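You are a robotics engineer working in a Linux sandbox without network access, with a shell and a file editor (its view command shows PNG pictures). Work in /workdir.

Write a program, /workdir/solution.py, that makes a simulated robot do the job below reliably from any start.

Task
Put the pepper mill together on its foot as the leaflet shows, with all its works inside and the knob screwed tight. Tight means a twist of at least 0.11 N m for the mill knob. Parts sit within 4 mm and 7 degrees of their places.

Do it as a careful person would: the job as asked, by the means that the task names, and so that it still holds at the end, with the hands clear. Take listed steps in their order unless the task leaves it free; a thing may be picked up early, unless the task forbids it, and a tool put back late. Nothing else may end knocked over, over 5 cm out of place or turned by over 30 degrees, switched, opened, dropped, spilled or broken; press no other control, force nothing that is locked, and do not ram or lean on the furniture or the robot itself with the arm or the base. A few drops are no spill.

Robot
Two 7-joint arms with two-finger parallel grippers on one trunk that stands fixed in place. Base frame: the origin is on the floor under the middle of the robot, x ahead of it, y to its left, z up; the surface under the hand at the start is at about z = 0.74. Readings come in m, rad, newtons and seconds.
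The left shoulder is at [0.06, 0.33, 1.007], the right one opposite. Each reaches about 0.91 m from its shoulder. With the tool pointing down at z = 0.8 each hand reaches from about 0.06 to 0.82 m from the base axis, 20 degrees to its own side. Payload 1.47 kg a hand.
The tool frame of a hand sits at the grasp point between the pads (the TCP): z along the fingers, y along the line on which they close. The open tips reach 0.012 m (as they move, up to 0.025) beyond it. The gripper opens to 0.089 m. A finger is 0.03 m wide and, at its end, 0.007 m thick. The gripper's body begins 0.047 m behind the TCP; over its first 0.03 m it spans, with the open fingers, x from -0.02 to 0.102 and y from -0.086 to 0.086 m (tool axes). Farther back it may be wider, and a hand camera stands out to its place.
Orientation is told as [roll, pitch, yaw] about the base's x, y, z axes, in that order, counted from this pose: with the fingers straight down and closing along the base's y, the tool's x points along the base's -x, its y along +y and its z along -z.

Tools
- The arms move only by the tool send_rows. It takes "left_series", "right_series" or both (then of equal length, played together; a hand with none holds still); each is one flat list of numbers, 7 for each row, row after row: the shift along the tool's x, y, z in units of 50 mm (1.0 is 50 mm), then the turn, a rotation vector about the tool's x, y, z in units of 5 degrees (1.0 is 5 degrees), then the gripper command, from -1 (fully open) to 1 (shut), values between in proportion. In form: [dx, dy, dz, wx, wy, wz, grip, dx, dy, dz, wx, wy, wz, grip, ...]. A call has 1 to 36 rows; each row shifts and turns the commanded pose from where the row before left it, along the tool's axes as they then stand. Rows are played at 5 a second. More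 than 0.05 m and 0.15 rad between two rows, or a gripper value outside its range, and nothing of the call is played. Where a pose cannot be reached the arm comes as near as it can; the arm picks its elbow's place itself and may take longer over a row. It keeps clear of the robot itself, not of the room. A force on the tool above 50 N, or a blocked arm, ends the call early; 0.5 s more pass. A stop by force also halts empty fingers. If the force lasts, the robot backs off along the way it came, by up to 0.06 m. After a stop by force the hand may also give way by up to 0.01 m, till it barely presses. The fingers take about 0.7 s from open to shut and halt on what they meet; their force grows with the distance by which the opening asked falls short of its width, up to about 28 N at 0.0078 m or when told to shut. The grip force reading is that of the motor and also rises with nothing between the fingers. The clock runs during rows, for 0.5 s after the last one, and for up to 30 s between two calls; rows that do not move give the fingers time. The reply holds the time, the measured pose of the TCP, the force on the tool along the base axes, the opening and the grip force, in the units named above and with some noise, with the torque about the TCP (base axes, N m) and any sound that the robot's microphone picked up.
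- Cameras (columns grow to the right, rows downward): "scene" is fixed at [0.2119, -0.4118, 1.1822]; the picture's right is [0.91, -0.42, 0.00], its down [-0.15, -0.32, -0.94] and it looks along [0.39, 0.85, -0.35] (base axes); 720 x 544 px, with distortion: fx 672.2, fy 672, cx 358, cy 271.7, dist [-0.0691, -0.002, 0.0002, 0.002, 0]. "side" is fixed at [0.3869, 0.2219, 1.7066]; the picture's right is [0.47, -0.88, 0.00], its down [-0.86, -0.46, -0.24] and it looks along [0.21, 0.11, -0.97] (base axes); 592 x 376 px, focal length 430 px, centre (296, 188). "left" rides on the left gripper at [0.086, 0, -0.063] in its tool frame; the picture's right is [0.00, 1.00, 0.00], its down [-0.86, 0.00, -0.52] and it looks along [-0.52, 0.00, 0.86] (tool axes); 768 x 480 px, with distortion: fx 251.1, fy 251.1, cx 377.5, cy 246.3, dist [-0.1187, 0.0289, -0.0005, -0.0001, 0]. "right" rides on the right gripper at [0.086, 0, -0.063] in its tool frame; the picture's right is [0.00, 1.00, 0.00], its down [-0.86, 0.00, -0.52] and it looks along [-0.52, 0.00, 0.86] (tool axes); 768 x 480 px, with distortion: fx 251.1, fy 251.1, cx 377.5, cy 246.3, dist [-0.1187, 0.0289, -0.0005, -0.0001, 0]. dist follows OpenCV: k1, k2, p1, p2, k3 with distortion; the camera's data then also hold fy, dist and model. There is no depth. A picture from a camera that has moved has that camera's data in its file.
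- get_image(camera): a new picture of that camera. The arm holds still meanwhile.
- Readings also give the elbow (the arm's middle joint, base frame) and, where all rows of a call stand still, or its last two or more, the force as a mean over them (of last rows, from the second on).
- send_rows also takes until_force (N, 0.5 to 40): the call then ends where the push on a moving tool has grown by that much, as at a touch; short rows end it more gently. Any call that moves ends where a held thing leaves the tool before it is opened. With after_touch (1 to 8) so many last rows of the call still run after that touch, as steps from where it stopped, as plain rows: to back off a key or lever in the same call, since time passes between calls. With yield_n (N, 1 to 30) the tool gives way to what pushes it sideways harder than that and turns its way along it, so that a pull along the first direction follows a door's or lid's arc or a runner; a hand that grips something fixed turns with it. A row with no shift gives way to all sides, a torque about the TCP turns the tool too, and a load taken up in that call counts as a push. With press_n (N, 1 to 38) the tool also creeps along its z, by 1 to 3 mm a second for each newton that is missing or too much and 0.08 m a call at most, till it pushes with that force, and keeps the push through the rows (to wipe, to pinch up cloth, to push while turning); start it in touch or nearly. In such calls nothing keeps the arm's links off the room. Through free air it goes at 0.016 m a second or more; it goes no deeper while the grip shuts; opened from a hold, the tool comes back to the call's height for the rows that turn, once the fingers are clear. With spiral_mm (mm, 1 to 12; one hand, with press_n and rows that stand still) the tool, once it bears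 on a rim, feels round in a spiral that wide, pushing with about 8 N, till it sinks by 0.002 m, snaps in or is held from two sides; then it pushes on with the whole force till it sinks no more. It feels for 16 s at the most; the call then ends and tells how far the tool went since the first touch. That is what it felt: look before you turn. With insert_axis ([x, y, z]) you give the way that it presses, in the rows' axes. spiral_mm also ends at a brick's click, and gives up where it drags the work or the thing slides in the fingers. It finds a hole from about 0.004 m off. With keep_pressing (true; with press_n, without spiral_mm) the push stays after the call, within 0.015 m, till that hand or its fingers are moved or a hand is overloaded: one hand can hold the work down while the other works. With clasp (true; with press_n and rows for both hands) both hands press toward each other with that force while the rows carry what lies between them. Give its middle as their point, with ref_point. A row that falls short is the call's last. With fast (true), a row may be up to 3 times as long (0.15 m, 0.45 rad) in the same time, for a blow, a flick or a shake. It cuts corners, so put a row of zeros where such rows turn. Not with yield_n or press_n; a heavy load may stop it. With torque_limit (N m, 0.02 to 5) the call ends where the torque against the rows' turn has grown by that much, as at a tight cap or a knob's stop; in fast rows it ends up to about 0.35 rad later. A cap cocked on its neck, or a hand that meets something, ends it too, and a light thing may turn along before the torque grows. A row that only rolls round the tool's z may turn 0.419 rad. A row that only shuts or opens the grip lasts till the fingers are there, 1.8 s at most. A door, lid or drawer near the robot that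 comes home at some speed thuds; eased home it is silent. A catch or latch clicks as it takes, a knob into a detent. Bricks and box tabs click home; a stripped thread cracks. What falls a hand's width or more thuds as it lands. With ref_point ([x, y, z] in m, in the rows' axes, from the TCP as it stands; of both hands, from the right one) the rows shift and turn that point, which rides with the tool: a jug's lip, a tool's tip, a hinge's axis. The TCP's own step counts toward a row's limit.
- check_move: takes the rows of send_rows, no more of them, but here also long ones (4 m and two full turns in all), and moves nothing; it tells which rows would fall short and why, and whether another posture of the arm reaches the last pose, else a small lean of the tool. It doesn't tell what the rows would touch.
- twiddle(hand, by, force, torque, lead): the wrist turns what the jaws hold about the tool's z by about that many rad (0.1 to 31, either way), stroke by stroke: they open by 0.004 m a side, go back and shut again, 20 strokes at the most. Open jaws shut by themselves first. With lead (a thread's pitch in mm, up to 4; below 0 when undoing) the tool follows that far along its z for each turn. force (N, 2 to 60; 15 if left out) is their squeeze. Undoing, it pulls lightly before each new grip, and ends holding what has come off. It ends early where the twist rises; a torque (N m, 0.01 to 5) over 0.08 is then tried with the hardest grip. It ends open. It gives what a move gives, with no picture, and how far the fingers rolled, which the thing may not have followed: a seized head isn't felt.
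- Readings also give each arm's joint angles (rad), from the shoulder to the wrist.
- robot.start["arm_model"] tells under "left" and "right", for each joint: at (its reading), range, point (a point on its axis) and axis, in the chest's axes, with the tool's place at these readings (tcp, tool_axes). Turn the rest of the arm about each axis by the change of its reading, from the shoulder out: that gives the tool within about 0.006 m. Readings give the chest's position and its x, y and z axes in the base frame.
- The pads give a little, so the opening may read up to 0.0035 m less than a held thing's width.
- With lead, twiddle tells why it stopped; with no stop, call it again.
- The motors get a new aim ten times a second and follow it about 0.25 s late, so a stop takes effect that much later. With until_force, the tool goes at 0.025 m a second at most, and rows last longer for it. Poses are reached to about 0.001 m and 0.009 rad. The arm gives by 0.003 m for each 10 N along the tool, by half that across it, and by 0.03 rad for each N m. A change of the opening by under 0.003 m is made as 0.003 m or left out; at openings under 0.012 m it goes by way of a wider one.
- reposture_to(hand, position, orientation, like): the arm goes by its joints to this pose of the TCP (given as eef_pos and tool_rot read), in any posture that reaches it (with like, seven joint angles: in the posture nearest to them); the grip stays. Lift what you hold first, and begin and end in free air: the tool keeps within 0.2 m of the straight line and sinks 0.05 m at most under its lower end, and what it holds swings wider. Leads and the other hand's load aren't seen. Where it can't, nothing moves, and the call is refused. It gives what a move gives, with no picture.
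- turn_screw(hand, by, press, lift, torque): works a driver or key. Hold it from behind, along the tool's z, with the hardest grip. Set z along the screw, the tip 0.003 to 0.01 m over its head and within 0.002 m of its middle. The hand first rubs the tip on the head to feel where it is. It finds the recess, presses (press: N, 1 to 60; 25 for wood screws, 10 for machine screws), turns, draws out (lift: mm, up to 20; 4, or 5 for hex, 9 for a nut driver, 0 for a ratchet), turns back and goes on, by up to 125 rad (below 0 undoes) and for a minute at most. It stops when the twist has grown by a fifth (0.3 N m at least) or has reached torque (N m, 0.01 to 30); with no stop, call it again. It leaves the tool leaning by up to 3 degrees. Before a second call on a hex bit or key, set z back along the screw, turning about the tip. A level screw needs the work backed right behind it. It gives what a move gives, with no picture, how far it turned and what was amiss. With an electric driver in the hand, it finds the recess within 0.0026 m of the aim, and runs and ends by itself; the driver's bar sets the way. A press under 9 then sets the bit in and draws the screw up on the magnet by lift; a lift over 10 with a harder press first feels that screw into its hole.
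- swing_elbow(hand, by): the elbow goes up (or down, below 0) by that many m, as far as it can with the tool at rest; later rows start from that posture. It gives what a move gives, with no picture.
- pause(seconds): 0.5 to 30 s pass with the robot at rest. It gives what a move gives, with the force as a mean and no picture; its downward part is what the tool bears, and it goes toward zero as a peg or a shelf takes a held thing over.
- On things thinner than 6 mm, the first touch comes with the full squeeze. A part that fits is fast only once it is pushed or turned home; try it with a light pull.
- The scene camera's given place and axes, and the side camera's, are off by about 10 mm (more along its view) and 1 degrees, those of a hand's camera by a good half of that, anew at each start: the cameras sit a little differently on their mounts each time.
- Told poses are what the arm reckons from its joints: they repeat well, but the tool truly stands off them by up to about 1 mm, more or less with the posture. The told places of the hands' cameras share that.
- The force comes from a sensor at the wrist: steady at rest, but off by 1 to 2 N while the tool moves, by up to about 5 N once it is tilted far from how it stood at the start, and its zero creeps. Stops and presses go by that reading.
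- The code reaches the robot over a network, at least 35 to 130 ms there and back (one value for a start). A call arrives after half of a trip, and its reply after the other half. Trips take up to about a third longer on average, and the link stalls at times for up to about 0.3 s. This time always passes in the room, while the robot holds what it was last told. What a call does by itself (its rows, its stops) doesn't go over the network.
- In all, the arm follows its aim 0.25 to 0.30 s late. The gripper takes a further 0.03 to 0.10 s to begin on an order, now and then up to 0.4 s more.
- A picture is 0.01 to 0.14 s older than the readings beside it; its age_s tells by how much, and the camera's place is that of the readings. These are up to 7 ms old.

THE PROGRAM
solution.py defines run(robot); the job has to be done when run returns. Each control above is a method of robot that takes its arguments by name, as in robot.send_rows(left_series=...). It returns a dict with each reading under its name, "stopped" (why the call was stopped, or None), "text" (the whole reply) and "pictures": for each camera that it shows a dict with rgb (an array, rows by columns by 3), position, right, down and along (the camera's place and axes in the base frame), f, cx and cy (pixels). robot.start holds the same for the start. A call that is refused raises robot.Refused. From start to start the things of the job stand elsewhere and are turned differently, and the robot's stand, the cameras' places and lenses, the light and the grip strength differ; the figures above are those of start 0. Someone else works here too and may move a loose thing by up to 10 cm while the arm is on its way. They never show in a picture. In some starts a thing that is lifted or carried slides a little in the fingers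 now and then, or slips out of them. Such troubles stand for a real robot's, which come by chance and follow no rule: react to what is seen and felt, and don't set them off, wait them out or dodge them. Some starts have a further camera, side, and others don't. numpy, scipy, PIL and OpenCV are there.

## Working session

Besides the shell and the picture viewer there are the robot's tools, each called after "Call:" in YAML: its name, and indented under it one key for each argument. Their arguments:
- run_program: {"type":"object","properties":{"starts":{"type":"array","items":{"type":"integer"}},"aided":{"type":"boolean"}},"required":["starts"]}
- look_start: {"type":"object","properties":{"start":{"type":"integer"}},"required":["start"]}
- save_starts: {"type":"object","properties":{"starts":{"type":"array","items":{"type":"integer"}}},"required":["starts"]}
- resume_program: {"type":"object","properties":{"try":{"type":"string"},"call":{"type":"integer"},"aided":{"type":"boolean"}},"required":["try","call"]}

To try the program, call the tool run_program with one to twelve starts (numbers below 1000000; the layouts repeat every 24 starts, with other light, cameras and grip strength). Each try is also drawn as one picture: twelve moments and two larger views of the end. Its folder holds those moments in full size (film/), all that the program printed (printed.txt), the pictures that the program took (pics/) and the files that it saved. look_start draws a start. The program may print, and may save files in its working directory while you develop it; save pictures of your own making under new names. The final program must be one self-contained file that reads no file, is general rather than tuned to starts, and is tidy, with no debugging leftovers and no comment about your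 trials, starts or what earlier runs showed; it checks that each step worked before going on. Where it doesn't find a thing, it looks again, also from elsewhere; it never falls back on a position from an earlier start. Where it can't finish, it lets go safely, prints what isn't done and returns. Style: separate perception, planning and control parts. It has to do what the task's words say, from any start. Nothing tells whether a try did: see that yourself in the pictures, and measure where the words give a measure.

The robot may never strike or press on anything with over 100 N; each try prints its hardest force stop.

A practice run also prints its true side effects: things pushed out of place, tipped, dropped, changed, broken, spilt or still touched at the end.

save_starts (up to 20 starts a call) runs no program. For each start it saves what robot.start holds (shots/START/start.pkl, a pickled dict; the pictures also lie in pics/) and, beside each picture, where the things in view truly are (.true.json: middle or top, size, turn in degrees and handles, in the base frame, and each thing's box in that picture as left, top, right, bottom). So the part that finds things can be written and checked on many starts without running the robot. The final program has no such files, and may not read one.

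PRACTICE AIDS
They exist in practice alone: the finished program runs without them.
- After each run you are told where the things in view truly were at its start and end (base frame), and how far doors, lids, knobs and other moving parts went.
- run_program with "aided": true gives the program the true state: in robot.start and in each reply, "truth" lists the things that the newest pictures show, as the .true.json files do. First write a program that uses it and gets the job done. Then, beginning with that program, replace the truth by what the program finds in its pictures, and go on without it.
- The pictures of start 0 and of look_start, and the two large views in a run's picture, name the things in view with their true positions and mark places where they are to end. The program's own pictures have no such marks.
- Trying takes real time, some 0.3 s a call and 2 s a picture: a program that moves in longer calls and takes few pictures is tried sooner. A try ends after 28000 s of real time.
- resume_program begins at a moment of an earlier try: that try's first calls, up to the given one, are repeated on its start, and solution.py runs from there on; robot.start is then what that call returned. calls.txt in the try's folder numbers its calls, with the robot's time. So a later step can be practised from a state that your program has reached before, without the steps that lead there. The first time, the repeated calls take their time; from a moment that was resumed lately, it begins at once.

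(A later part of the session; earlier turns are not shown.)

Call:
run_program:
  starts: [400,401,402,403,404,405,406,407,408,409,410,411]
  aided: false

```text
start 400: the program ran to its end; ended at 854 s after 282 calls; force stops 0; side effects: none; picture: runs/048_start400/film.png
truly, at the start (base frame, m): mill foot middle [0.604, 0.383, 0.827], turned -170.0 degrees; ring burr middle [0.51, 0.137, 0.749], turned 131.0 degrees; mill spring middle [0.643, 0.1, 0.748], turned 14.0 degrees; shaft guide middle [0.678, 0.272, 0.744], turned 66.0 degrees; maple band middle [0.577, 0.262, 0.746], turned 69.0 degrees; mill barrel middle [0.691, 0.18, 0.775], turned -140.0 degrees; mill collar middle [0.562, 0.564, 0.748], turned 144.0 degrees; drive disc middle [0.638, -0.025, 0.744], turned -103.0 degrees; mill head middle [0.705, 0.49, 0.759], turned -44.0 degrees; brass spacer middle [0.72, 0.078, 0.744], turned 122.0 degrees; mill knob middle [0.626, 0.53, 0.75], turned -166.0 degrees; cork collar middle [0.58, -0.118, 0.744], turned -90.0 degrees; tea light holder middle [0.61, 0.667, 0.749], turned -90.0 degrees; clamp knob middle [0.555, -0.21, 0.749], turned -90.0 degrees
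truly, at the end (base frame, m): mill foot middle [0.563, 0.179, 0.827], turned 135.0 degrees; ring burr middle [0.563, 0.179, 0.769], turned 135.0 degrees; shaft guide middle [0.563, 0.18, 0.794], turned 22.0 degrees; maple band middle [0.563, 0.178, 0.776], turned 48.0 degrees; mill barrel middle [0.563, 0.181, 0.817], turned -156.0 degrees; mill collar middle [0.562, 0.181, 0.854], turned 70.0 degrees; drive disc middle [0.563, 0.179, 0.866], turned -91.0 degrees; mill head middle [0.563, 0.18, 0.881], turned -68.0 degrees; brass spacer middle [0.563, 0.18, 0.904], turned 82.0 degrees; mill knob middle [0.563, 0.179, 0.917], turned 53.0 degrees; pepper mill leaflet middle [0.871, 0.321, 0.887], turned -91.0 degrees; cork collar middle [0.58, -0.118, 0.744], turned -90.0 degrees; small tenoned bowl middle [0.595, -0.731, 0.77], turned -90.0 degrees; rim pad middle [0.73, -0.128, 0.744], turned -90.0 degrees
truly, parts that move: gift box inner wall turns from 90 (shut) to 0 (open) degrees: 0 at the start, 0 to 0 on the way, 0 at the end; gift box wall top turns from 90 (shut) to 0 (open) degrees: -0 at the start, -0 to -0 on the way, -0 at the end; gift box left front ear turns from 90 (shut) to 0 (open) degrees: -0 at the start, -0 to -0 on the way, -0 at the end; gift box front wall turns from 90 (shut) to 0 (open) degrees: -0 at the start, -0 to -0 on the way, -0 at the end

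start 401: the program ran to its end; ended at 877 s after 285 calls; force stops 0; side effects: none; picture: runs/048_start401/film.png
truly, at the start (base frame, m): mill foot middle [0.614, 0.149, 0.827], turned 174.0 degrees; ring burr middle [0.701, 0.261, 0.749], turned 81.0 degrees; mill spring middle [0.541, 0.254, 0.748], turned -37.0 degrees; shaft guide middle [0.582, 0.023, 0.744], turned -108.0 degrees; maple band middle [0.616, 0.232, 0.746], turned -80.0 degrees; mill barrel middle [0.727, 0.137, 0.775], turned -168.0 degrees; mill collar middle [0.638, 0.54, 0.748], turned 38.0 degrees; drive disc middle [0.81, 0.036, 0.744], turned -21.0 degrees; mill head middle [0.727, 0.353, 0.759], turned 49.0 degrees; brass spacer middle [0.604, 0.073, 0.744], turned -87.0 degrees; mill knob middle [0.605, 0.397, 0.75], turned -78.0 degrees; clamp knob middle [0.555, -0.276, 0.749], turned -90.0 degrees; clamp knob middle [0.555, -0.21, 0.749], turned -90.0 degrees; tea light holder middle [0.61, 0.667, 0.749], turned -90.0 degrees; small tenoned bowl middle [0.595, -0.731, 0.77], turned -90.0 degrees; clamp ring middle [0.715, -0.323, 0.746], turned -90.0 degrees
truly, at the end (base frame, m): mill foot middle [0.529, 0.163, 0.827], turned -175.0 degrees; ring burr middle [0.528, 0.163, 0.769], turned 60.0 degrees; shaft guide middle [0.528, 0.163, 0.794], turned -144.0 degrees; maple band middle [0.528, 0.162, 0.776], turned -106.0 degrees; mill barrel middle [0.528, 0.162, 0.817], turned 163.0 degrees; mill collar middle [0.528, 0.162, 0.854], turned -17.0 degrees; drive disc middle [0.528, 0.163, 0.866], turned 54.0 degrees; mill head middle [0.528, 0.163, 0.881], turned 52.0 degrees; brass spacer middle [0.528, 0.163, 0.904], turned -117.0 degrees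; mill knob middle [0.529, 0.163, 0.918], turned 61.0 degrees; cork collar middle [0.58, -0.118, 0.744], turned -90.0 degrees; pepper mill leaflet middle [0.883, 0.292, 0.887], turned -90.0 degrees; small tenoned bowl middle [0.595, -0.731, 0.77], turned -90.0 degrees; rim pad middle [0.73, -0.128, 0.744], turned -90.0 degrees
truly, parts that move: gift box inner wall turns from 90 (shut) to 0 (open) degrees: 0 at the start, 0 to 0 on the way, 0 at the end; gift box wall top turns from 90 (shut) to 0 (open) degrees: -0 at the start, -0 to -0 on the way, -0 at the end; gift box front wall turns from 90 (shut) to 0 (open) degrees: -0 at the start, -0 to -0 on the way, -0 at the end

start 402: the program ran to its end; ended at 1027 s after 346 calls; force stops 0; side effects: none; picture: runs/048_start402/film.png
truly, at the start (base frame, m): mill foot middle [0.699, 0.072, 0.827], turned -135.0 degrees; ring burr middle [0.648, 0.22, 0.749], turned -102.0 degrees; mill spring middle [0.739, 0.434, 0.748], turned 102.0 degrees; shaft guide middle [0.867, 0.06, 0.744], turned -136.0 degrees; maple band middle [0.584, 0.484, 0.746], turned -64.0 degrees; mill barrel middle [0.744, 0.277, 0.775], turned -126.0 degrees; mill collar middle [0.652, 0.306, 0.748], turned -47.0 degrees; drive disc middle [0.562, 0.132, 0.744], turned 5.0 degrees; mill head middle [0.736, 0.552, 0.759], turned 53.0 degrees; brass spacer middle [0.606, 0.137, 0.744], turned -75.0 degrees; mill knob middle [0.652, 0.393, 0.75], turned -8.0 degrees; cork collar middle [0.58, -0.068, 0.744], turned -90.0 degrees; clamp knob middle [0.555, -0.16, 0.749], turned -90.0 degrees; clamp knob middle [0.555, -0.226, 0.749], turned -90.0 degrees; rim pad middle [0.73, -0.078, 0.744], turned -90.0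 degrees; tea light holder middle [0.61, 0.717, 0.749], turned -90.0 degrees
truly, at the end (base frame, m): mill foot middle [0.533, 0.271, 0.827], turned -110.0 degrees; ring burr middle [0.533, 0.272, 0.769], turned -88.0 degrees; mill spring middle [0.533, 0.272, 0.782], turned -5.0 degrees; shaft guide middle [0.534, 0.271, 0.794], turned -43.0 degrees; maple band middle [0.533, 0.272, 0.776], turned -126.0 degrees; mill barrel middle [0.534, 0.271, 0.817], turned -67.0 degrees; mill collar middle [0.534, 0.271, 0.854], turned -28.0 degrees; drive disc middle [0.533, 0.272, 0.866], turned 32.0 degrees; mill head middle [0.534, 0.272, 0.881], turned -20.0 degrees; brass spacer middle [0.533, 0.272, 0.904], turned -94.0 degrees; mill knob middle [0.533, 0.271, 0.918], turned 94.0 degrees; pepper mill leaflet middle [0.881, 0.355, 0.887], turned -91.0 degrees; small tenoned bowl middle [0.595, -0.681, 0.77], turned -90.0 degrees; cork collar middle [0.58, -0.068, 0.744], turned -90.0 degrees
truly, parts that move: gift box inner wall turns from 90 (shut) to 0 (open) degrees: 0 at the start, 0 to 0 on the way, 0 at the end; gift box wall top turns from 90 (shut) to 0 (open) degrees: -0 at the start, -0 to -0 on the way, -0 at the end
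Setback: the collar is not where it was.
Setback: what the left hand held has slipped out of it.

start 403: the program ran to its end; ended at 881 s after 282 calls; force stops 0; side effects: none; picture: runs/048_start403/film.png
truly, at the start (base frame, m): mill foot middle [0.71, 0.327, 0.827], turned -7.0 degrees; ring burr middle [0.562, -0.014, 0.749], turned 157.0 degrees; mill spring middle [0.648, 0.099, 0.748], turned 75.0 degrees; shaft guide middle [0.569, 0.273, 0.744], turned -128.0 degrees; maple band middle [0.697, 0.56, 0.746], turned 145.0 degrees; mill barrel middle [0.708, 0.224, 0.775], turned 76.0 degrees; mill collar middle [0.562, 0.571, 0.748], turned 24.0 degrees; drive disc middle [0.577, 0.481, 0.744], turned 172.0 degrees; mill head middle [0.697, 0.426, 0.759], turned 68.0 degrees; brass spacer middle [0.771, 0.255, 0.744], turned 115.0 degrees; mill knob middle [0.603, 0.166, 0.75], turned -105.0 degrees; cork collar middle [0.58, -0.118, 0.744], turned -90.0 degrees; clamp knob middle [0.555, -0.21, 0.749], turned -90.0 degrees; clamp knob middle [0.555, -0.276, 0.749], turned -90.0 degrees; rim pad middle [0.73, -0.128, 0.744], turned -90.0 degrees
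truly, at the end (base frame, m): mill foot middle [0.535, 0.212, 0.827], turned 13.0 degrees; ring burr middle [0.536, 0.212, 0.769], turned -160.0 degrees; mill spring middle [0.536, 0.212, 0.782], turned 105.0 degrees; shaft guide middle [0.536, 0.213, 0.794], turned -141.0 degrees; maple band middle [0.535, 0.212, 0.776], turned 124.0 degrees; mill barrel middle [0.536, 0.213, 0.817], turned 113.0 degrees; mill collar middle [0.537, 0.213, 0.854], turned 97.0 degrees; drive disc middle [0.536, 0.212, 0.866], turned 84.0 degrees; mill head middle [0.536, 0.213, 0.881], turned 79.0 degrees; brass spacer middle [0.536, 0.212, 0.904], turned 9.0 degrees; mill knob middle [0.535, 0.212, 0.918], turned -22.0 degrees; pepper mill leaflet middle [0.87, 0.296, 0.887], turned -88.0 degrees; small tenoned bowl middle [0.595, -0.731, 0.77], turned -90.0 degrees; cork collar middle [0.58, -0.118, 0.744], turned -90.0 degrees
truly, parts that move: gift box inner wall turns from 90 (shut) to 0 (open) degrees: 0 at the start, 0 to 0 on the way, 0 at the end; gift box wall top turns from 90 (shut) to 0 (open) degrees: -0 at the start, -0 to -0 on the way, -0 at the end; gift box front wall turns from 90 (shut) to 0 (open) degrees: -0 at the start, -0 to -0 on the way, -0 at the end; gift box left front ear turns from 90 (shut) to 0 (open) degrees: -0 at the start, -0 to -0 on the way, -0 at the end

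start 404: the program ran to its end; ended at 962 s after 320 calls; force stops 0; side effects: none; picture: runs/048_start404/film.png
truly, at the start (base frame, m): mill foot middle [0.659, 0.429, 0.827], turned 148.0 degrees; ring burr middle [0.709, 0.161, 0.749], turned -155.0 degrees; mill spring middle [0.677, -0.033, 0.748], turned 64.0 degrees; shaft guide middle [0.679, 0.348, 0.744], turned -98.0 degrees; maple band middle [0.69, 0.577, 0.746], turned 151.0 degrees; mill barrel middle [0.551, 0.084, 0.775], turned -13.0 degrees; mill collar middle [0.748, 0.473, 0.748], turned 22.0 degrees; drive disc middle [0.699, 0.052, 0.744], turned -35.0 degrees; mill head middle [0.614, 0.176, 0.759], turned 99.0 degrees; brass spacer middle [0.635, 0.246, 0.744], turned 8.0 degrees; mill knob middle [0.761, 0.317, 0.75], turned 119.0 degrees; cork collar middle [0.58, -0.118, 0.744], turned -90.0 degrees; clamp knob middle [0.555, -0.21, 0.749], turned -90.0 degrees; clamp knob middle [0.555, -0.276, 0.749], turned -90.0 degrees; rim pad middle [0.73, -0.128, 0.744], turned -90.0 degrees
truly, at the end (base frame, m): mill foot middle [0.524, 0.261, 0.827], turned -171.0 degrees; ring burr middle [0.524, 0.261, 0.769], turned -165.0 degrees; mill spring middle [0.523, 0.26, 0.782], turned 103.0 degrees; shaft guide middle [0.523, 0.26, 0.794], turned -78.0 degrees; maple band middle [0.524, 0.261, 0.776], turned 116.0 degrees; mill barrel middle [0.524, 0.26, 0.817], turned -58.0 degrees; mill collar middle [0.523, 0.26, 0.854], turned 78.0 degrees; drive disc middle [0.523, 0.261, 0.866], turned -14.0 degrees; mill head middle [0.523, 0.261, 0.881], turned 93.0 degrees; brass spacer middle [0.523, 0.261, 0.904], turned 25.0 degrees; mill knob middle [0.524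, 0.261, 0.918], turned 104.0 degrees; pepper mill leaflet middle [0.868, 0.207, 0.887], turned -94.0 degrees; small tenoned bowl middle [0.595, -0.731, 0.77], turned -90.0 degrees
truly, parts that move: gift box inner wall turns from 90 (shut) to 0 (open) degrees: 0 at the start, 0 to 0 on the way, 0 at the end; gift box wall top turns from 90 (shut) to 0 (open) degrees: -0 at the start, -0 to -0 on the way, -0 at the end; gift box front wall turns from 90 (shut) to 0 (open) degrees: -0 at the start, -0 to -0 on the way, -0 at the end
Setback: what is between the fingers is not as wide as the spring.

start 405: the program ran to its end; ended at 956 s after 306 calls; force stops 0; side effects: none; picture: runs/048_start405/film.png
truly, at the start (base frame, m): mill foot middle [0.708, 0.398, 0.827], turned -68.0 degrees; ring burr middle [0.673, 0.552, 0.749], turned 105.0 degrees; mill spring middle [0.498, 0.351, 0.748], turned 167.0 degrees; shaft guide middle [0.554, 0.232, 0.744], turned 101.0 degrees; maple band middle [0.569, 0.372, 0.746], turned -173.0 degrees; mill barrel middle [0.609, 0.066, 0.775], turned 162.0 degrees; mill collar middle [0.64, 0.191, 0.748], turned -29.0 degrees; drive disc middle [0.644, 0.325, 0.744], turned -173.0 degrees; mill head middle [0.608, 0.471, 0.759], turned 59.0 degrees; brass spacer middle [0.72, 0.243, 0.744], turned -73.0 degrees; mill knob middle [0.775, 0.277, 0.75], turned -92.0 degrees; cork collar middle [0.58, -0.118, 0.744], turned -90.0 degrees; clamp knob middle [0.555, -0.21, 0.749], turned -90.0 degrees; rim pad middle [0.73, -0.128, 0.744], turned -90.0 degrees
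truly, at the end (base frame, m): mill foot middle [0.524, 0.164, 0.827], turned -17.0 degrees; ring burr middle [0.524, 0.164, 0.769], turned -141.0 degrees; shaft guide middle [0.524, 0.164, 0.794], turned 119.0 degrees; maple band middle [0.524, 0.164, 0.776], turned 126.0 degrees; mill barrel middle [0.524, 0.165, 0.817], turned 171.0 degrees; mill collar middle [0.525, 0.165, 0.854], turned -52.0 degrees; drive disc middle [0.524, 0.164, 0.866], turned -121.0 degrees; mill head middle [0.524, 0.164, 0.881], turned -23.0 degrees; brass spacer middle [0.524, 0.164, 0.904], turned -82.0 degrees; mill knob middle [0.524, 0.164, 0.918], turned -156.0 degrees; cork collar middle [0.58, -0.118, 0.744], turned -90.0 degrees; small tenoned bowl middle [0.595, -0.731, 0.77], turned -90.0 degrees; pepper mill leaflet middle [0.882, 0.292, 0.887], turned -90.0 degrees; rim pad middle [0.73, -0.128, 0.744], turned -90.0 degrees
truly, parts that move: gift box inner wall turns from 90 (shut) to 0 (open) degrees: 0 at the start, 0 to 0 on the way, 0 at the end; gift box wall top turns from 90 (shut) to 0 (open) degrees: -0 at the start, -0 to -0 on the way, -0 at the end; gift box front wall turns from 90 (shut) to 0 (open) degrees: -0 at the start, -0 to -0 on the way, -0 at the end

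start 406: the program ran to its end; ended at 865 s after 281 calls; force stops 0; side effects: none; picture: runs/048_start406/film.png
truly, at the start (base frame, m): mill foot middle [0.594, 0.154, 0.827], turned -146.0 degrees; ring burr middle [0.691, 0.109, 0.749], turned -77.0 degrees; mill spring middle [0.749, 0.062, 0.748], turned -8.0 degrees; shaft guide middle [0.581, -0.029, 0.744], turned -17.0 degrees; maple band middle [0.636, 0.482, 0.746], turned 13.0 degrees; mill barrel middle [0.756, 0.134, 0.775], turned 82.0 degrees; mill collar middle [0.527, 0.257, 0.748], turned -31.0 degrees; drive disc middle [0.658, 0.3, 0.744], turned 95.0 degrees; mill head middle [0.744, 0.425, 0.759], turned 92.0 degrees; brass spacer middle [0.771, -0.002, 0.744], turned -111.0 degrees; mill knob middle [0.699, 0.252, 0.75], turned -145.0 degrees; cork collar middle [0.58, -0.118, 0.744], turned -90.0 degrees; clamp knob middle [0.555, -0.21, 0.749], turned -90.0 degrees; tea light holder middle [0.61, 0.667, 0.749], turned -90.0 degrees; clamp knob middle [0.555, -0.276, 0.749], turned -90.0 degrees; rim pad middle [0.73, -0.128, 0.744], turned -90.0 degrees
truly, at the end (base frame, m): mill foot middle [0.518, 0.178, 0.827], turned -150.0 degrees; ring burr middle [0.518, 0.178, 0.769], turned -50.0 degrees; shaft guide middle [0.518, 0.178, 0.794], turned -70.0 degrees; maple band middle [0.518, 0.178, 0.776], turned -85.0 degrees; mill barrel middle [0.519, 0.178, 0.817], turned 13.0 degrees; mill collar middle [0.519, 0.178, 0.854], turned -75.0 degrees; drive disc middle [0.519, 0.178, 0.866], turned 116.0 degrees; mill head middle [0.519, 0.178, 0.881], turned 20.0 degrees; brass spacer middle [0.519, 0.178, 0.904], turned 140.0 degrees; mill knob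 middle [0.518, 0.178, 0.918], turned -123.0 degrees; cork collar middle [0.58, -0.118, 0.744], turned -90.0 degrees; pepper mill leaflet middle [0.883, 0.292, 0.887], turned -90.0 degrees; small tenoned bowl middle [0.595, -0.731, 0.77], turned -90.0 degrees
truly, parts that move: gift box inner wall turns from 90 (shut) to 0 (open) degrees: 0 at the start, 0 to 0 on the way, 0 at the end; gift box wall top turns from 90 (shut) to 0 (open) degrees: -0 at the start, -0 to -0 on the way, -0 at the end

start 407: the program ran to its end; ended at 1066 s after 386 calls; force stops 0; side effects: none; picture: runs/048_start407/film.png
truly, at the start (base frame, m): mill foot middle [0.672, 0.025, 0.827], turned -22.0 degrees; ring burr middle [0.676, 0.39, 0.749], turned 29.0 degrees; mill spring middle [0.66, 0.483, 0.748], turned -54.0 degrees; shaft guide middle [0.532, 0.065, 0.744], turned -57.0 degrees; maple band middle [0.59, 0.503, 0.746], turned 45.0 degrees; mill barrel middle [0.601, 0.325, 0.775], turned 92.0 degrees; mill collar middle [0.562, 0.241, 0.748], turned 82.0 degrees; drive disc middle [0.696, 0.268, 0.744], turned -79.0 degrees; mill head middle [0.753, 0.555, 0.759], turned -91.0 degrees; brass spacer middle [0.615, 0.165, 0.744], turned 63.0 degrees; mill knob middle [0.773, 0.274, 0.75], turned -71.0 degrees; cork collar middle [0.58, -0.118, 0.744], turned -90.0 degrees; clamp knob middle [0.555, -0.21, 0.749], turned -90.0 degrees; clamp knob middle [0.555, -0.276, 0.749], turned -90.0 degrees
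truly, at the end (base frame, m): mill foot middle [0.525, 0.167, 0.827], turned -9.0 degrees; ring burr middle [0.525, 0.166, 0.769], turned 11.0 degrees; mill spring middle [0.526, 0.168, 0.782], turned -108.0 degrees; shaft guide middle [0.525, 0.167, 0.794], turned -77.0 degrees; maple band middle [0.525, 0.165, 0.776], turned 5.0 degrees; mill barrel middle [0.526, 0.167, 0.817], turned 42.0 degrees; mill collar middle [0.526, 0.167, 0.854], turned 40.0 degrees; drive disc middle [0.525, 0.167, 0.866], turned -96.0 degrees; mill head middle [0.524, 0.167, 0.881], turned 118.0 degrees; brass spacer middle [0.524, 0.167, 0.904], turned 17.0 degrees; mill knob middle [0.525, 0.167, 0.918], turned -59.0 degrees; cork collar middle [0.58, -0.118, 0.744], turned -90.0 degrees; pepper mill leaflet middle [0.883, 0.292, 0.887], turned -90.0 degrees; small tenoned bowl middle [0.595, -0.731, 0.77], turned -90.0 degrees; rim pad middle [0.73, -0.128, 0.744], turned -90.0 degrees
truly, parts that move: gift box inner wall turns from 90 (shut) to 0 (open) degrees: 0 at the start, 0 to 0 on the way, 0 at the end; gift box wall top turns from 90 (shut) to 0 (open) degrees: -0 at the start, -0 to -0 on the way, -0 at the end; gift box left front ear turns from 90 (shut) to 0 (open) degrees: -0 at the start, -0 to -0 on the way, -0 at the end; gift box right front ear turns from 90 (shut) to 0 (open) degrees: -0 at the start, -0 to -0 on the way, -0 at the end
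Setback: what the left hand held has slipped out of it.

start 408: the program ran to its end; ended at 877 s after 284 calls; force stops 0; side effects: none; picture: runs/048_start408/film.png
truly, at the start (base frame, m): mill foot middle [0.503, 0.34, 0.827], turned -74.0 degrees; ring burr middle [0.756, 0.231, 0.749], turned -83.0 degrees; mill spring middle [0.672, 0.323, 0.748], turned -67.0 degrees; shaft guide middle [0.571, 0.276, 0.744], turned 179.0 degrees; maple band middle [0.747, 0.375, 0.746], turned 28.0 degrees; mill barrel middle [0.542, 0.134, 0.775], turned -126.0 degrees; mill collar middle [0.635, 0.074, 0.748], turned -151.0 degrees; drive disc middle [0.624, 0.305, 0.744], turned -75.0 degrees; mill head middle [0.633, 0.518, 0.759], turned -94.0 degrees; brass spacer middle [0.686, 0.256, 0.744], turned 31.0 degrees; mill knob middle [0.648, 0.187, 0.75], turned 121.0 degrees; cork collar middle [0.58, -0.118, 0.744], turned -90.0 degrees; clamp knob middle [0.555, -0.21, 0.749], turned -90.0 degrees; tea light holder middle [0.61, 0.667, 0.749], turned -90.0 degrees; clamp knob middle [0.555, -0.276, 0.749], turned -90.0 degrees; rim pad middle [0.73, -0.128, 0.744], turned -90.0 degrees
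truly, at the end (base frame, m): mill foot middle [0.529, 0.221, 0.827], turned -73.0 degrees; ring burr middle [0.529, 0.221, 0.769], turned -112.0 degrees; mill spring middle [0.529, 0.22, 0.782], turned -112.0 degrees; shaft guide middle [0.529, 0.221, 0.794], turned 178.0 degrees; maple band middle [0.529, 0.22, 0.776], turned -42.0 degrees; mill barrel middle [0.528, 0.221, 0.817], turned -39.0 degrees; mill collar middle [0.528, 0.221, 0.854], turned -112.0 degrees; drive disc middle [0.529, 0.221, 0.866], turned -69.0 degrees; mill head middle [0.529, 0.221, 0.881], turned -147.0 degrees; brass spacer middle [0.529, 0.221, 0.904], turned 12.0 degrees; mill knob middle [0.529, 0.221, 0.918], turned 128.0 degrees; pepper mill leaflet middle [0.872, 0.294, 0.887], turned -90.0 degrees; small tenoned bowl middle [0.595, -0.731, 0.77], turned -90.0 degrees; cork collar middle [0.58, -0.118, 0.744], turned -90.0 degrees
truly, parts that move: gift box inner wall turns from 90 (shut) to 0 (open) degrees: 0 at the start, 0 to 0 on the way, 0 at the end; gift box wall top turns from 90 (shut) to 0 (open) degrees: -0 at the start, -0 to -0 on the way, -0 at the end; gift box front wall turns from 90 (shut) to 0 (open) degrees: -0 at the start, -0 to -0 on the way, -0 at the end

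start 409: the program ran to its end; ended at 854 s after 270 calls; force stops 0; side effects: none; picture: runs/048_start409/film.png
truly, at the start (base frame, m): mill foot middle [0.532, 0.23, 0.827], turned 71.0 degrees; ring burr middle [0.722, 0.357, 0.749], turned -155.0 degrees; mill spring middle [0.59, 0.01, 0.748], turned 41.0 degrees; shaft guide middle [0.581, 0.08, 0.744], turned 31.0 degrees; maple band middle [0.626, 0.288, 0.746], turned -43.0 degrees; mill barrel middle [0.529, -0.016, 0.775], turned 94.0 degrees; mill collar middle [0.537, 0.335, 0.748], turned -92.0 degrees; drive disc middle [0.665, 0.161, 0.744], turned -91.0 degrees; mill head middle [0.575, 0.435, 0.759], turned -138.0 degrees; brass spacer middle [0.729, 0.134, 0.744], turned 134.0 degrees; mill knob middle [0.712, 0.589, 0.75], turned -117.0 degrees; clamp knob middle [0.555, -0.276, 0.749], turned -90.0 degrees; tea light holder middle [0.61, 0.667, 0.749], turned -90.0 degrees; clamp knob middle [0.555, -0.21, 0.749], turned -90.0 degrees; clamp ring middle [0.715, -0.323, 0.746], turned -90.0 degrees; small tenoned bowl middle [0.595, -0.731, 0.77], turned -90.0 degrees
truly, at the end (base frame, m): mill foot middle [0.537, 0.234, 0.827], turned 66.0 degrees; ring burr middle [0.538, 0.233, 0.769], turned 122.0 degrees; mill spring middle [0.537, 0.234, 0.782], turned 38.0 degrees; shaft guide middle [0.538, 0.234, 0.794], turned 36.0 degrees; maple band middle [0.538, 0.233, 0.776], turned -49.0 degrees; mill barrel middle [0.538, 0.234, 0.817], turned 110.0 degrees; mill collar middle [0.539, 0.234, 0.854], turned -123.0 degrees; drive disc middle [0.538, 0.234, 0.866], turned -126.0 degrees; mill head middle [0.538, 0.234, 0.881], turned -180.0 degrees;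 brass spacer middle [0.537, 0.233, 0.904], turned -171.0 degrees; mill knob middle [0.537, 0.234, 0.918], turned 72.0 degrees; pepper mill leaflet middle [0.83, 0.314, 0.887], turned -91.0 degrees; small tenoned bowl middle [0.595, -0.731, 0.77], turned -90.0 degrees; cork collar middle [0.58, -0.118, 0.744], turned -90.0 degrees
truly, parts that move: gift box inner wall turns from 90 (shut) to 0 (open) degrees: 0 at the start, 0 to 0 on the way, 0 at the end; gift box wall top turns from 90 (shut) to 0 (open) degrees: -0 at the start, -0 to -0 on the way, -0 at the end; gift box front wall turns from 90 (shut) to 0 (open) degrees: -0 at the start, -0 to -0 on the way, -0 at the end

start 410: the program ran to its end; ended at 1124 s after 382 calls; force stops 0; side effects: none; picture: runs/048_start410/film.png
truly, at the start (base frame, m): mill foot middle [0.684, 0.377, 0.827], turned 161.0 degrees; ring burr middle [0.683, -0.015, 0.749], turned 180.0 degrees; mill spring middle [0.715, 0.058, 0.748], turned 54.0 degrees; shaft guide middle [0.661, 0.098, 0.744], turned -62.0 degrees; maple band middle [0.602, 0.506, 0.746], turned 151.0 degrees; mill barrel middle [0.56, 0.1, 0.775], turned -172.0 degrees; mill collar middle [0.757, 0.465, 0.748], turned -113.0 degrees; drive disc middle [0.579, 0.2, 0.744], turned 148.0 degrees; mill head middle [0.76, 0.193, 0.759], turned 14.0 degrees; brass spacer middle [0.754, 0.26, 0.744], turned -92.0 degrees; mill knob middle [0.781, 0.341, 0.75], turned 45.0 degrees; cork collar middle [0.58, -0.118, 0.744], turned -90.0 degrees; clamp knob middle [0.555, -0.21, 0.749], turned -90.0 degrees; tea light holder middle [0.61, 0.667, 0.749], turned -90.0 degrees; clamp knob middle [0.555, -0.276, 0.749], turned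 -90.0 degrees; rim pad middle [0.73, -0.128, 0.744], turned -90.0 degrees
truly, at the end (base frame, m): mill foot middle [0.527, 0.237, 0.827], turned 157.0 degrees; ring burr middle [0.527, 0.236, 0.769], turned 106.0 degrees; mill spring middle [0.528, 0.237, 0.782], turned 87.0 degrees; shaft guide middle [0.527, 0.236, 0.794], turned -96.0 degrees; maple band middle [0.527, 0.236, 0.776], turned 129.0 degrees; mill barrel middle [0.527, 0.235, 0.817], turned -149.0 degrees; mill collar middle [0.528, 0.235, 0.854], turned 174.0 degrees; drive disc middle [0.527, 0.236, 0.866], turned 123.0 degrees; mill head middle [0.527, 0.237, 0.881], turned 45.0 degrees; brass spacer middle [0.527, 0.237, 0.904], turned -76.0 degrees; mill knob middle [0.527, 0.237, 0.918], turned 32.0 degrees; pepper mill leaflet middle [0.883, 0.292, 0.887], turned -90.0 degrees; small tenoned bowl middle [0.595, -0.731, 0.77], turned -90.0 degrees; cork collar middle [0.58, -0.118, 0.744], turned -90.0 degrees
truly, parts that move: gift box inner wall turns from 90 (shut) to 0 (open) degrees: 0 at the start, 0 to 0 on the way, 0 at the end; gift box wall top turns from 90 (shut) to 0 (open) degrees: -0 at the start, -0 to -0 on the way, -0 at the end; gift box front wall turns from 90 (shut) to 0 (open) degrees: -0 at the start, -0 to -0 on the way, -0 at the end
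Setback: what the left hand held has slipped out of it.

start 411: the program ran to its end; ended at 1032 s after 342 calls; force stops 0; side effects: none; picture: runs/048_start411/film.png
truly, at the start (base frame, m): mill foot middle [0.619, 0.532, 0.827], turned 48.0 degrees; ring burr middle [0.761, 0.402, 0.749], turned -41.0 degrees; mill spring middle [0.717, 0.183, 0.748], turned 108.0 degrees; shaft guide middle [0.741, 0.01, 0.744], turned -142.0 degrees; maple band middle [0.543, 0.322, 0.746], turned -81.0 degrees; mill barrel middle [0.699, 0.101, 0.775], turned 153.0 degrees; mill collar middle [0.646, 0.405, 0.748], turned 142.0 degrees; drive disc middle [0.547, 0.048, 0.744], turned 76.0 degrees; mill head middle [0.639, 0.195, 0.759], turned -118.0 degrees; brass spacer middle [0.675, -0.021, 0.744], turned -13.0 degrees; mill knob middle [0.717, 0.317, 0.75], turned 95.0 degrees; cork collar middle [0.58, -0.118, 0.744], turned -90.0 degrees; clamp knob middle [0.555, -0.21, 0.749], turned -90.0 degrees; clamp knob middle [0.555, -0.276, 0.749], turned -90.0 degrees; tea light holder middle [0.61, 0.667, 0.749], turned -90.0 degrees; rim pad middle [0.73, -0.128, 0.744], turned -90.0 degrees
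truly, at the end (base frame, m): mill foot middle [0.53, 0.24, 0.827], turned 68.0 degrees; ring burr middle [0.53, 0.239, 0.769], turned -65.0 degrees; mill spring middle [0.53, 0.24, 0.782], turned 28.0 degrees; shaft guide middle [0.531, 0.239, 0.794], turned -109.0 degrees; maple band middle [0.531, 0.239, 0.776], turned -80.0 degrees; mill barrel middle [0.532, 0.239, 0.817], turned 93.0 degrees; mill collar middle [0.532, 0.239, 0.854], turned 86.0 degrees; drive disc middle [0.531, 0.239, 0.866], turned 107.0 degrees; mill head middle [0.531, 0.239, 0.881], turned -115.0 degrees; brass spacer middle [0.531, 0.239, 0.904], turned -83.0 degrees; mill knob middle [0.53, 0.24, 0.918], turned 144.0 degrees; pepper mill leaflet middle [0.883, 0.224, 0.887], turned -91.0 degrees; small tenoned bowl middle [0.595, -0.731, 0.77], turned -90.0 degrees; cork collar middle [0.58, -0.118, 0.744], turned -90.0 degrees
truly, parts that move: gift box inner wall turns from 90 (shut) to 0 (open) degrees: 0 at the start, 0 to 0 on the way, 0 at the end; gift box wall top turns from 90 (shut) to 0 (open) degrees: -0 at the start, -0 to -0 on the way, -0 at the end; gift box front wall turns from 90 (shut) to 0 (open) degrees: -0 at the start, -0 to -0 on the way, -0 at the end
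Setback: the ring burr is not where it was.
```

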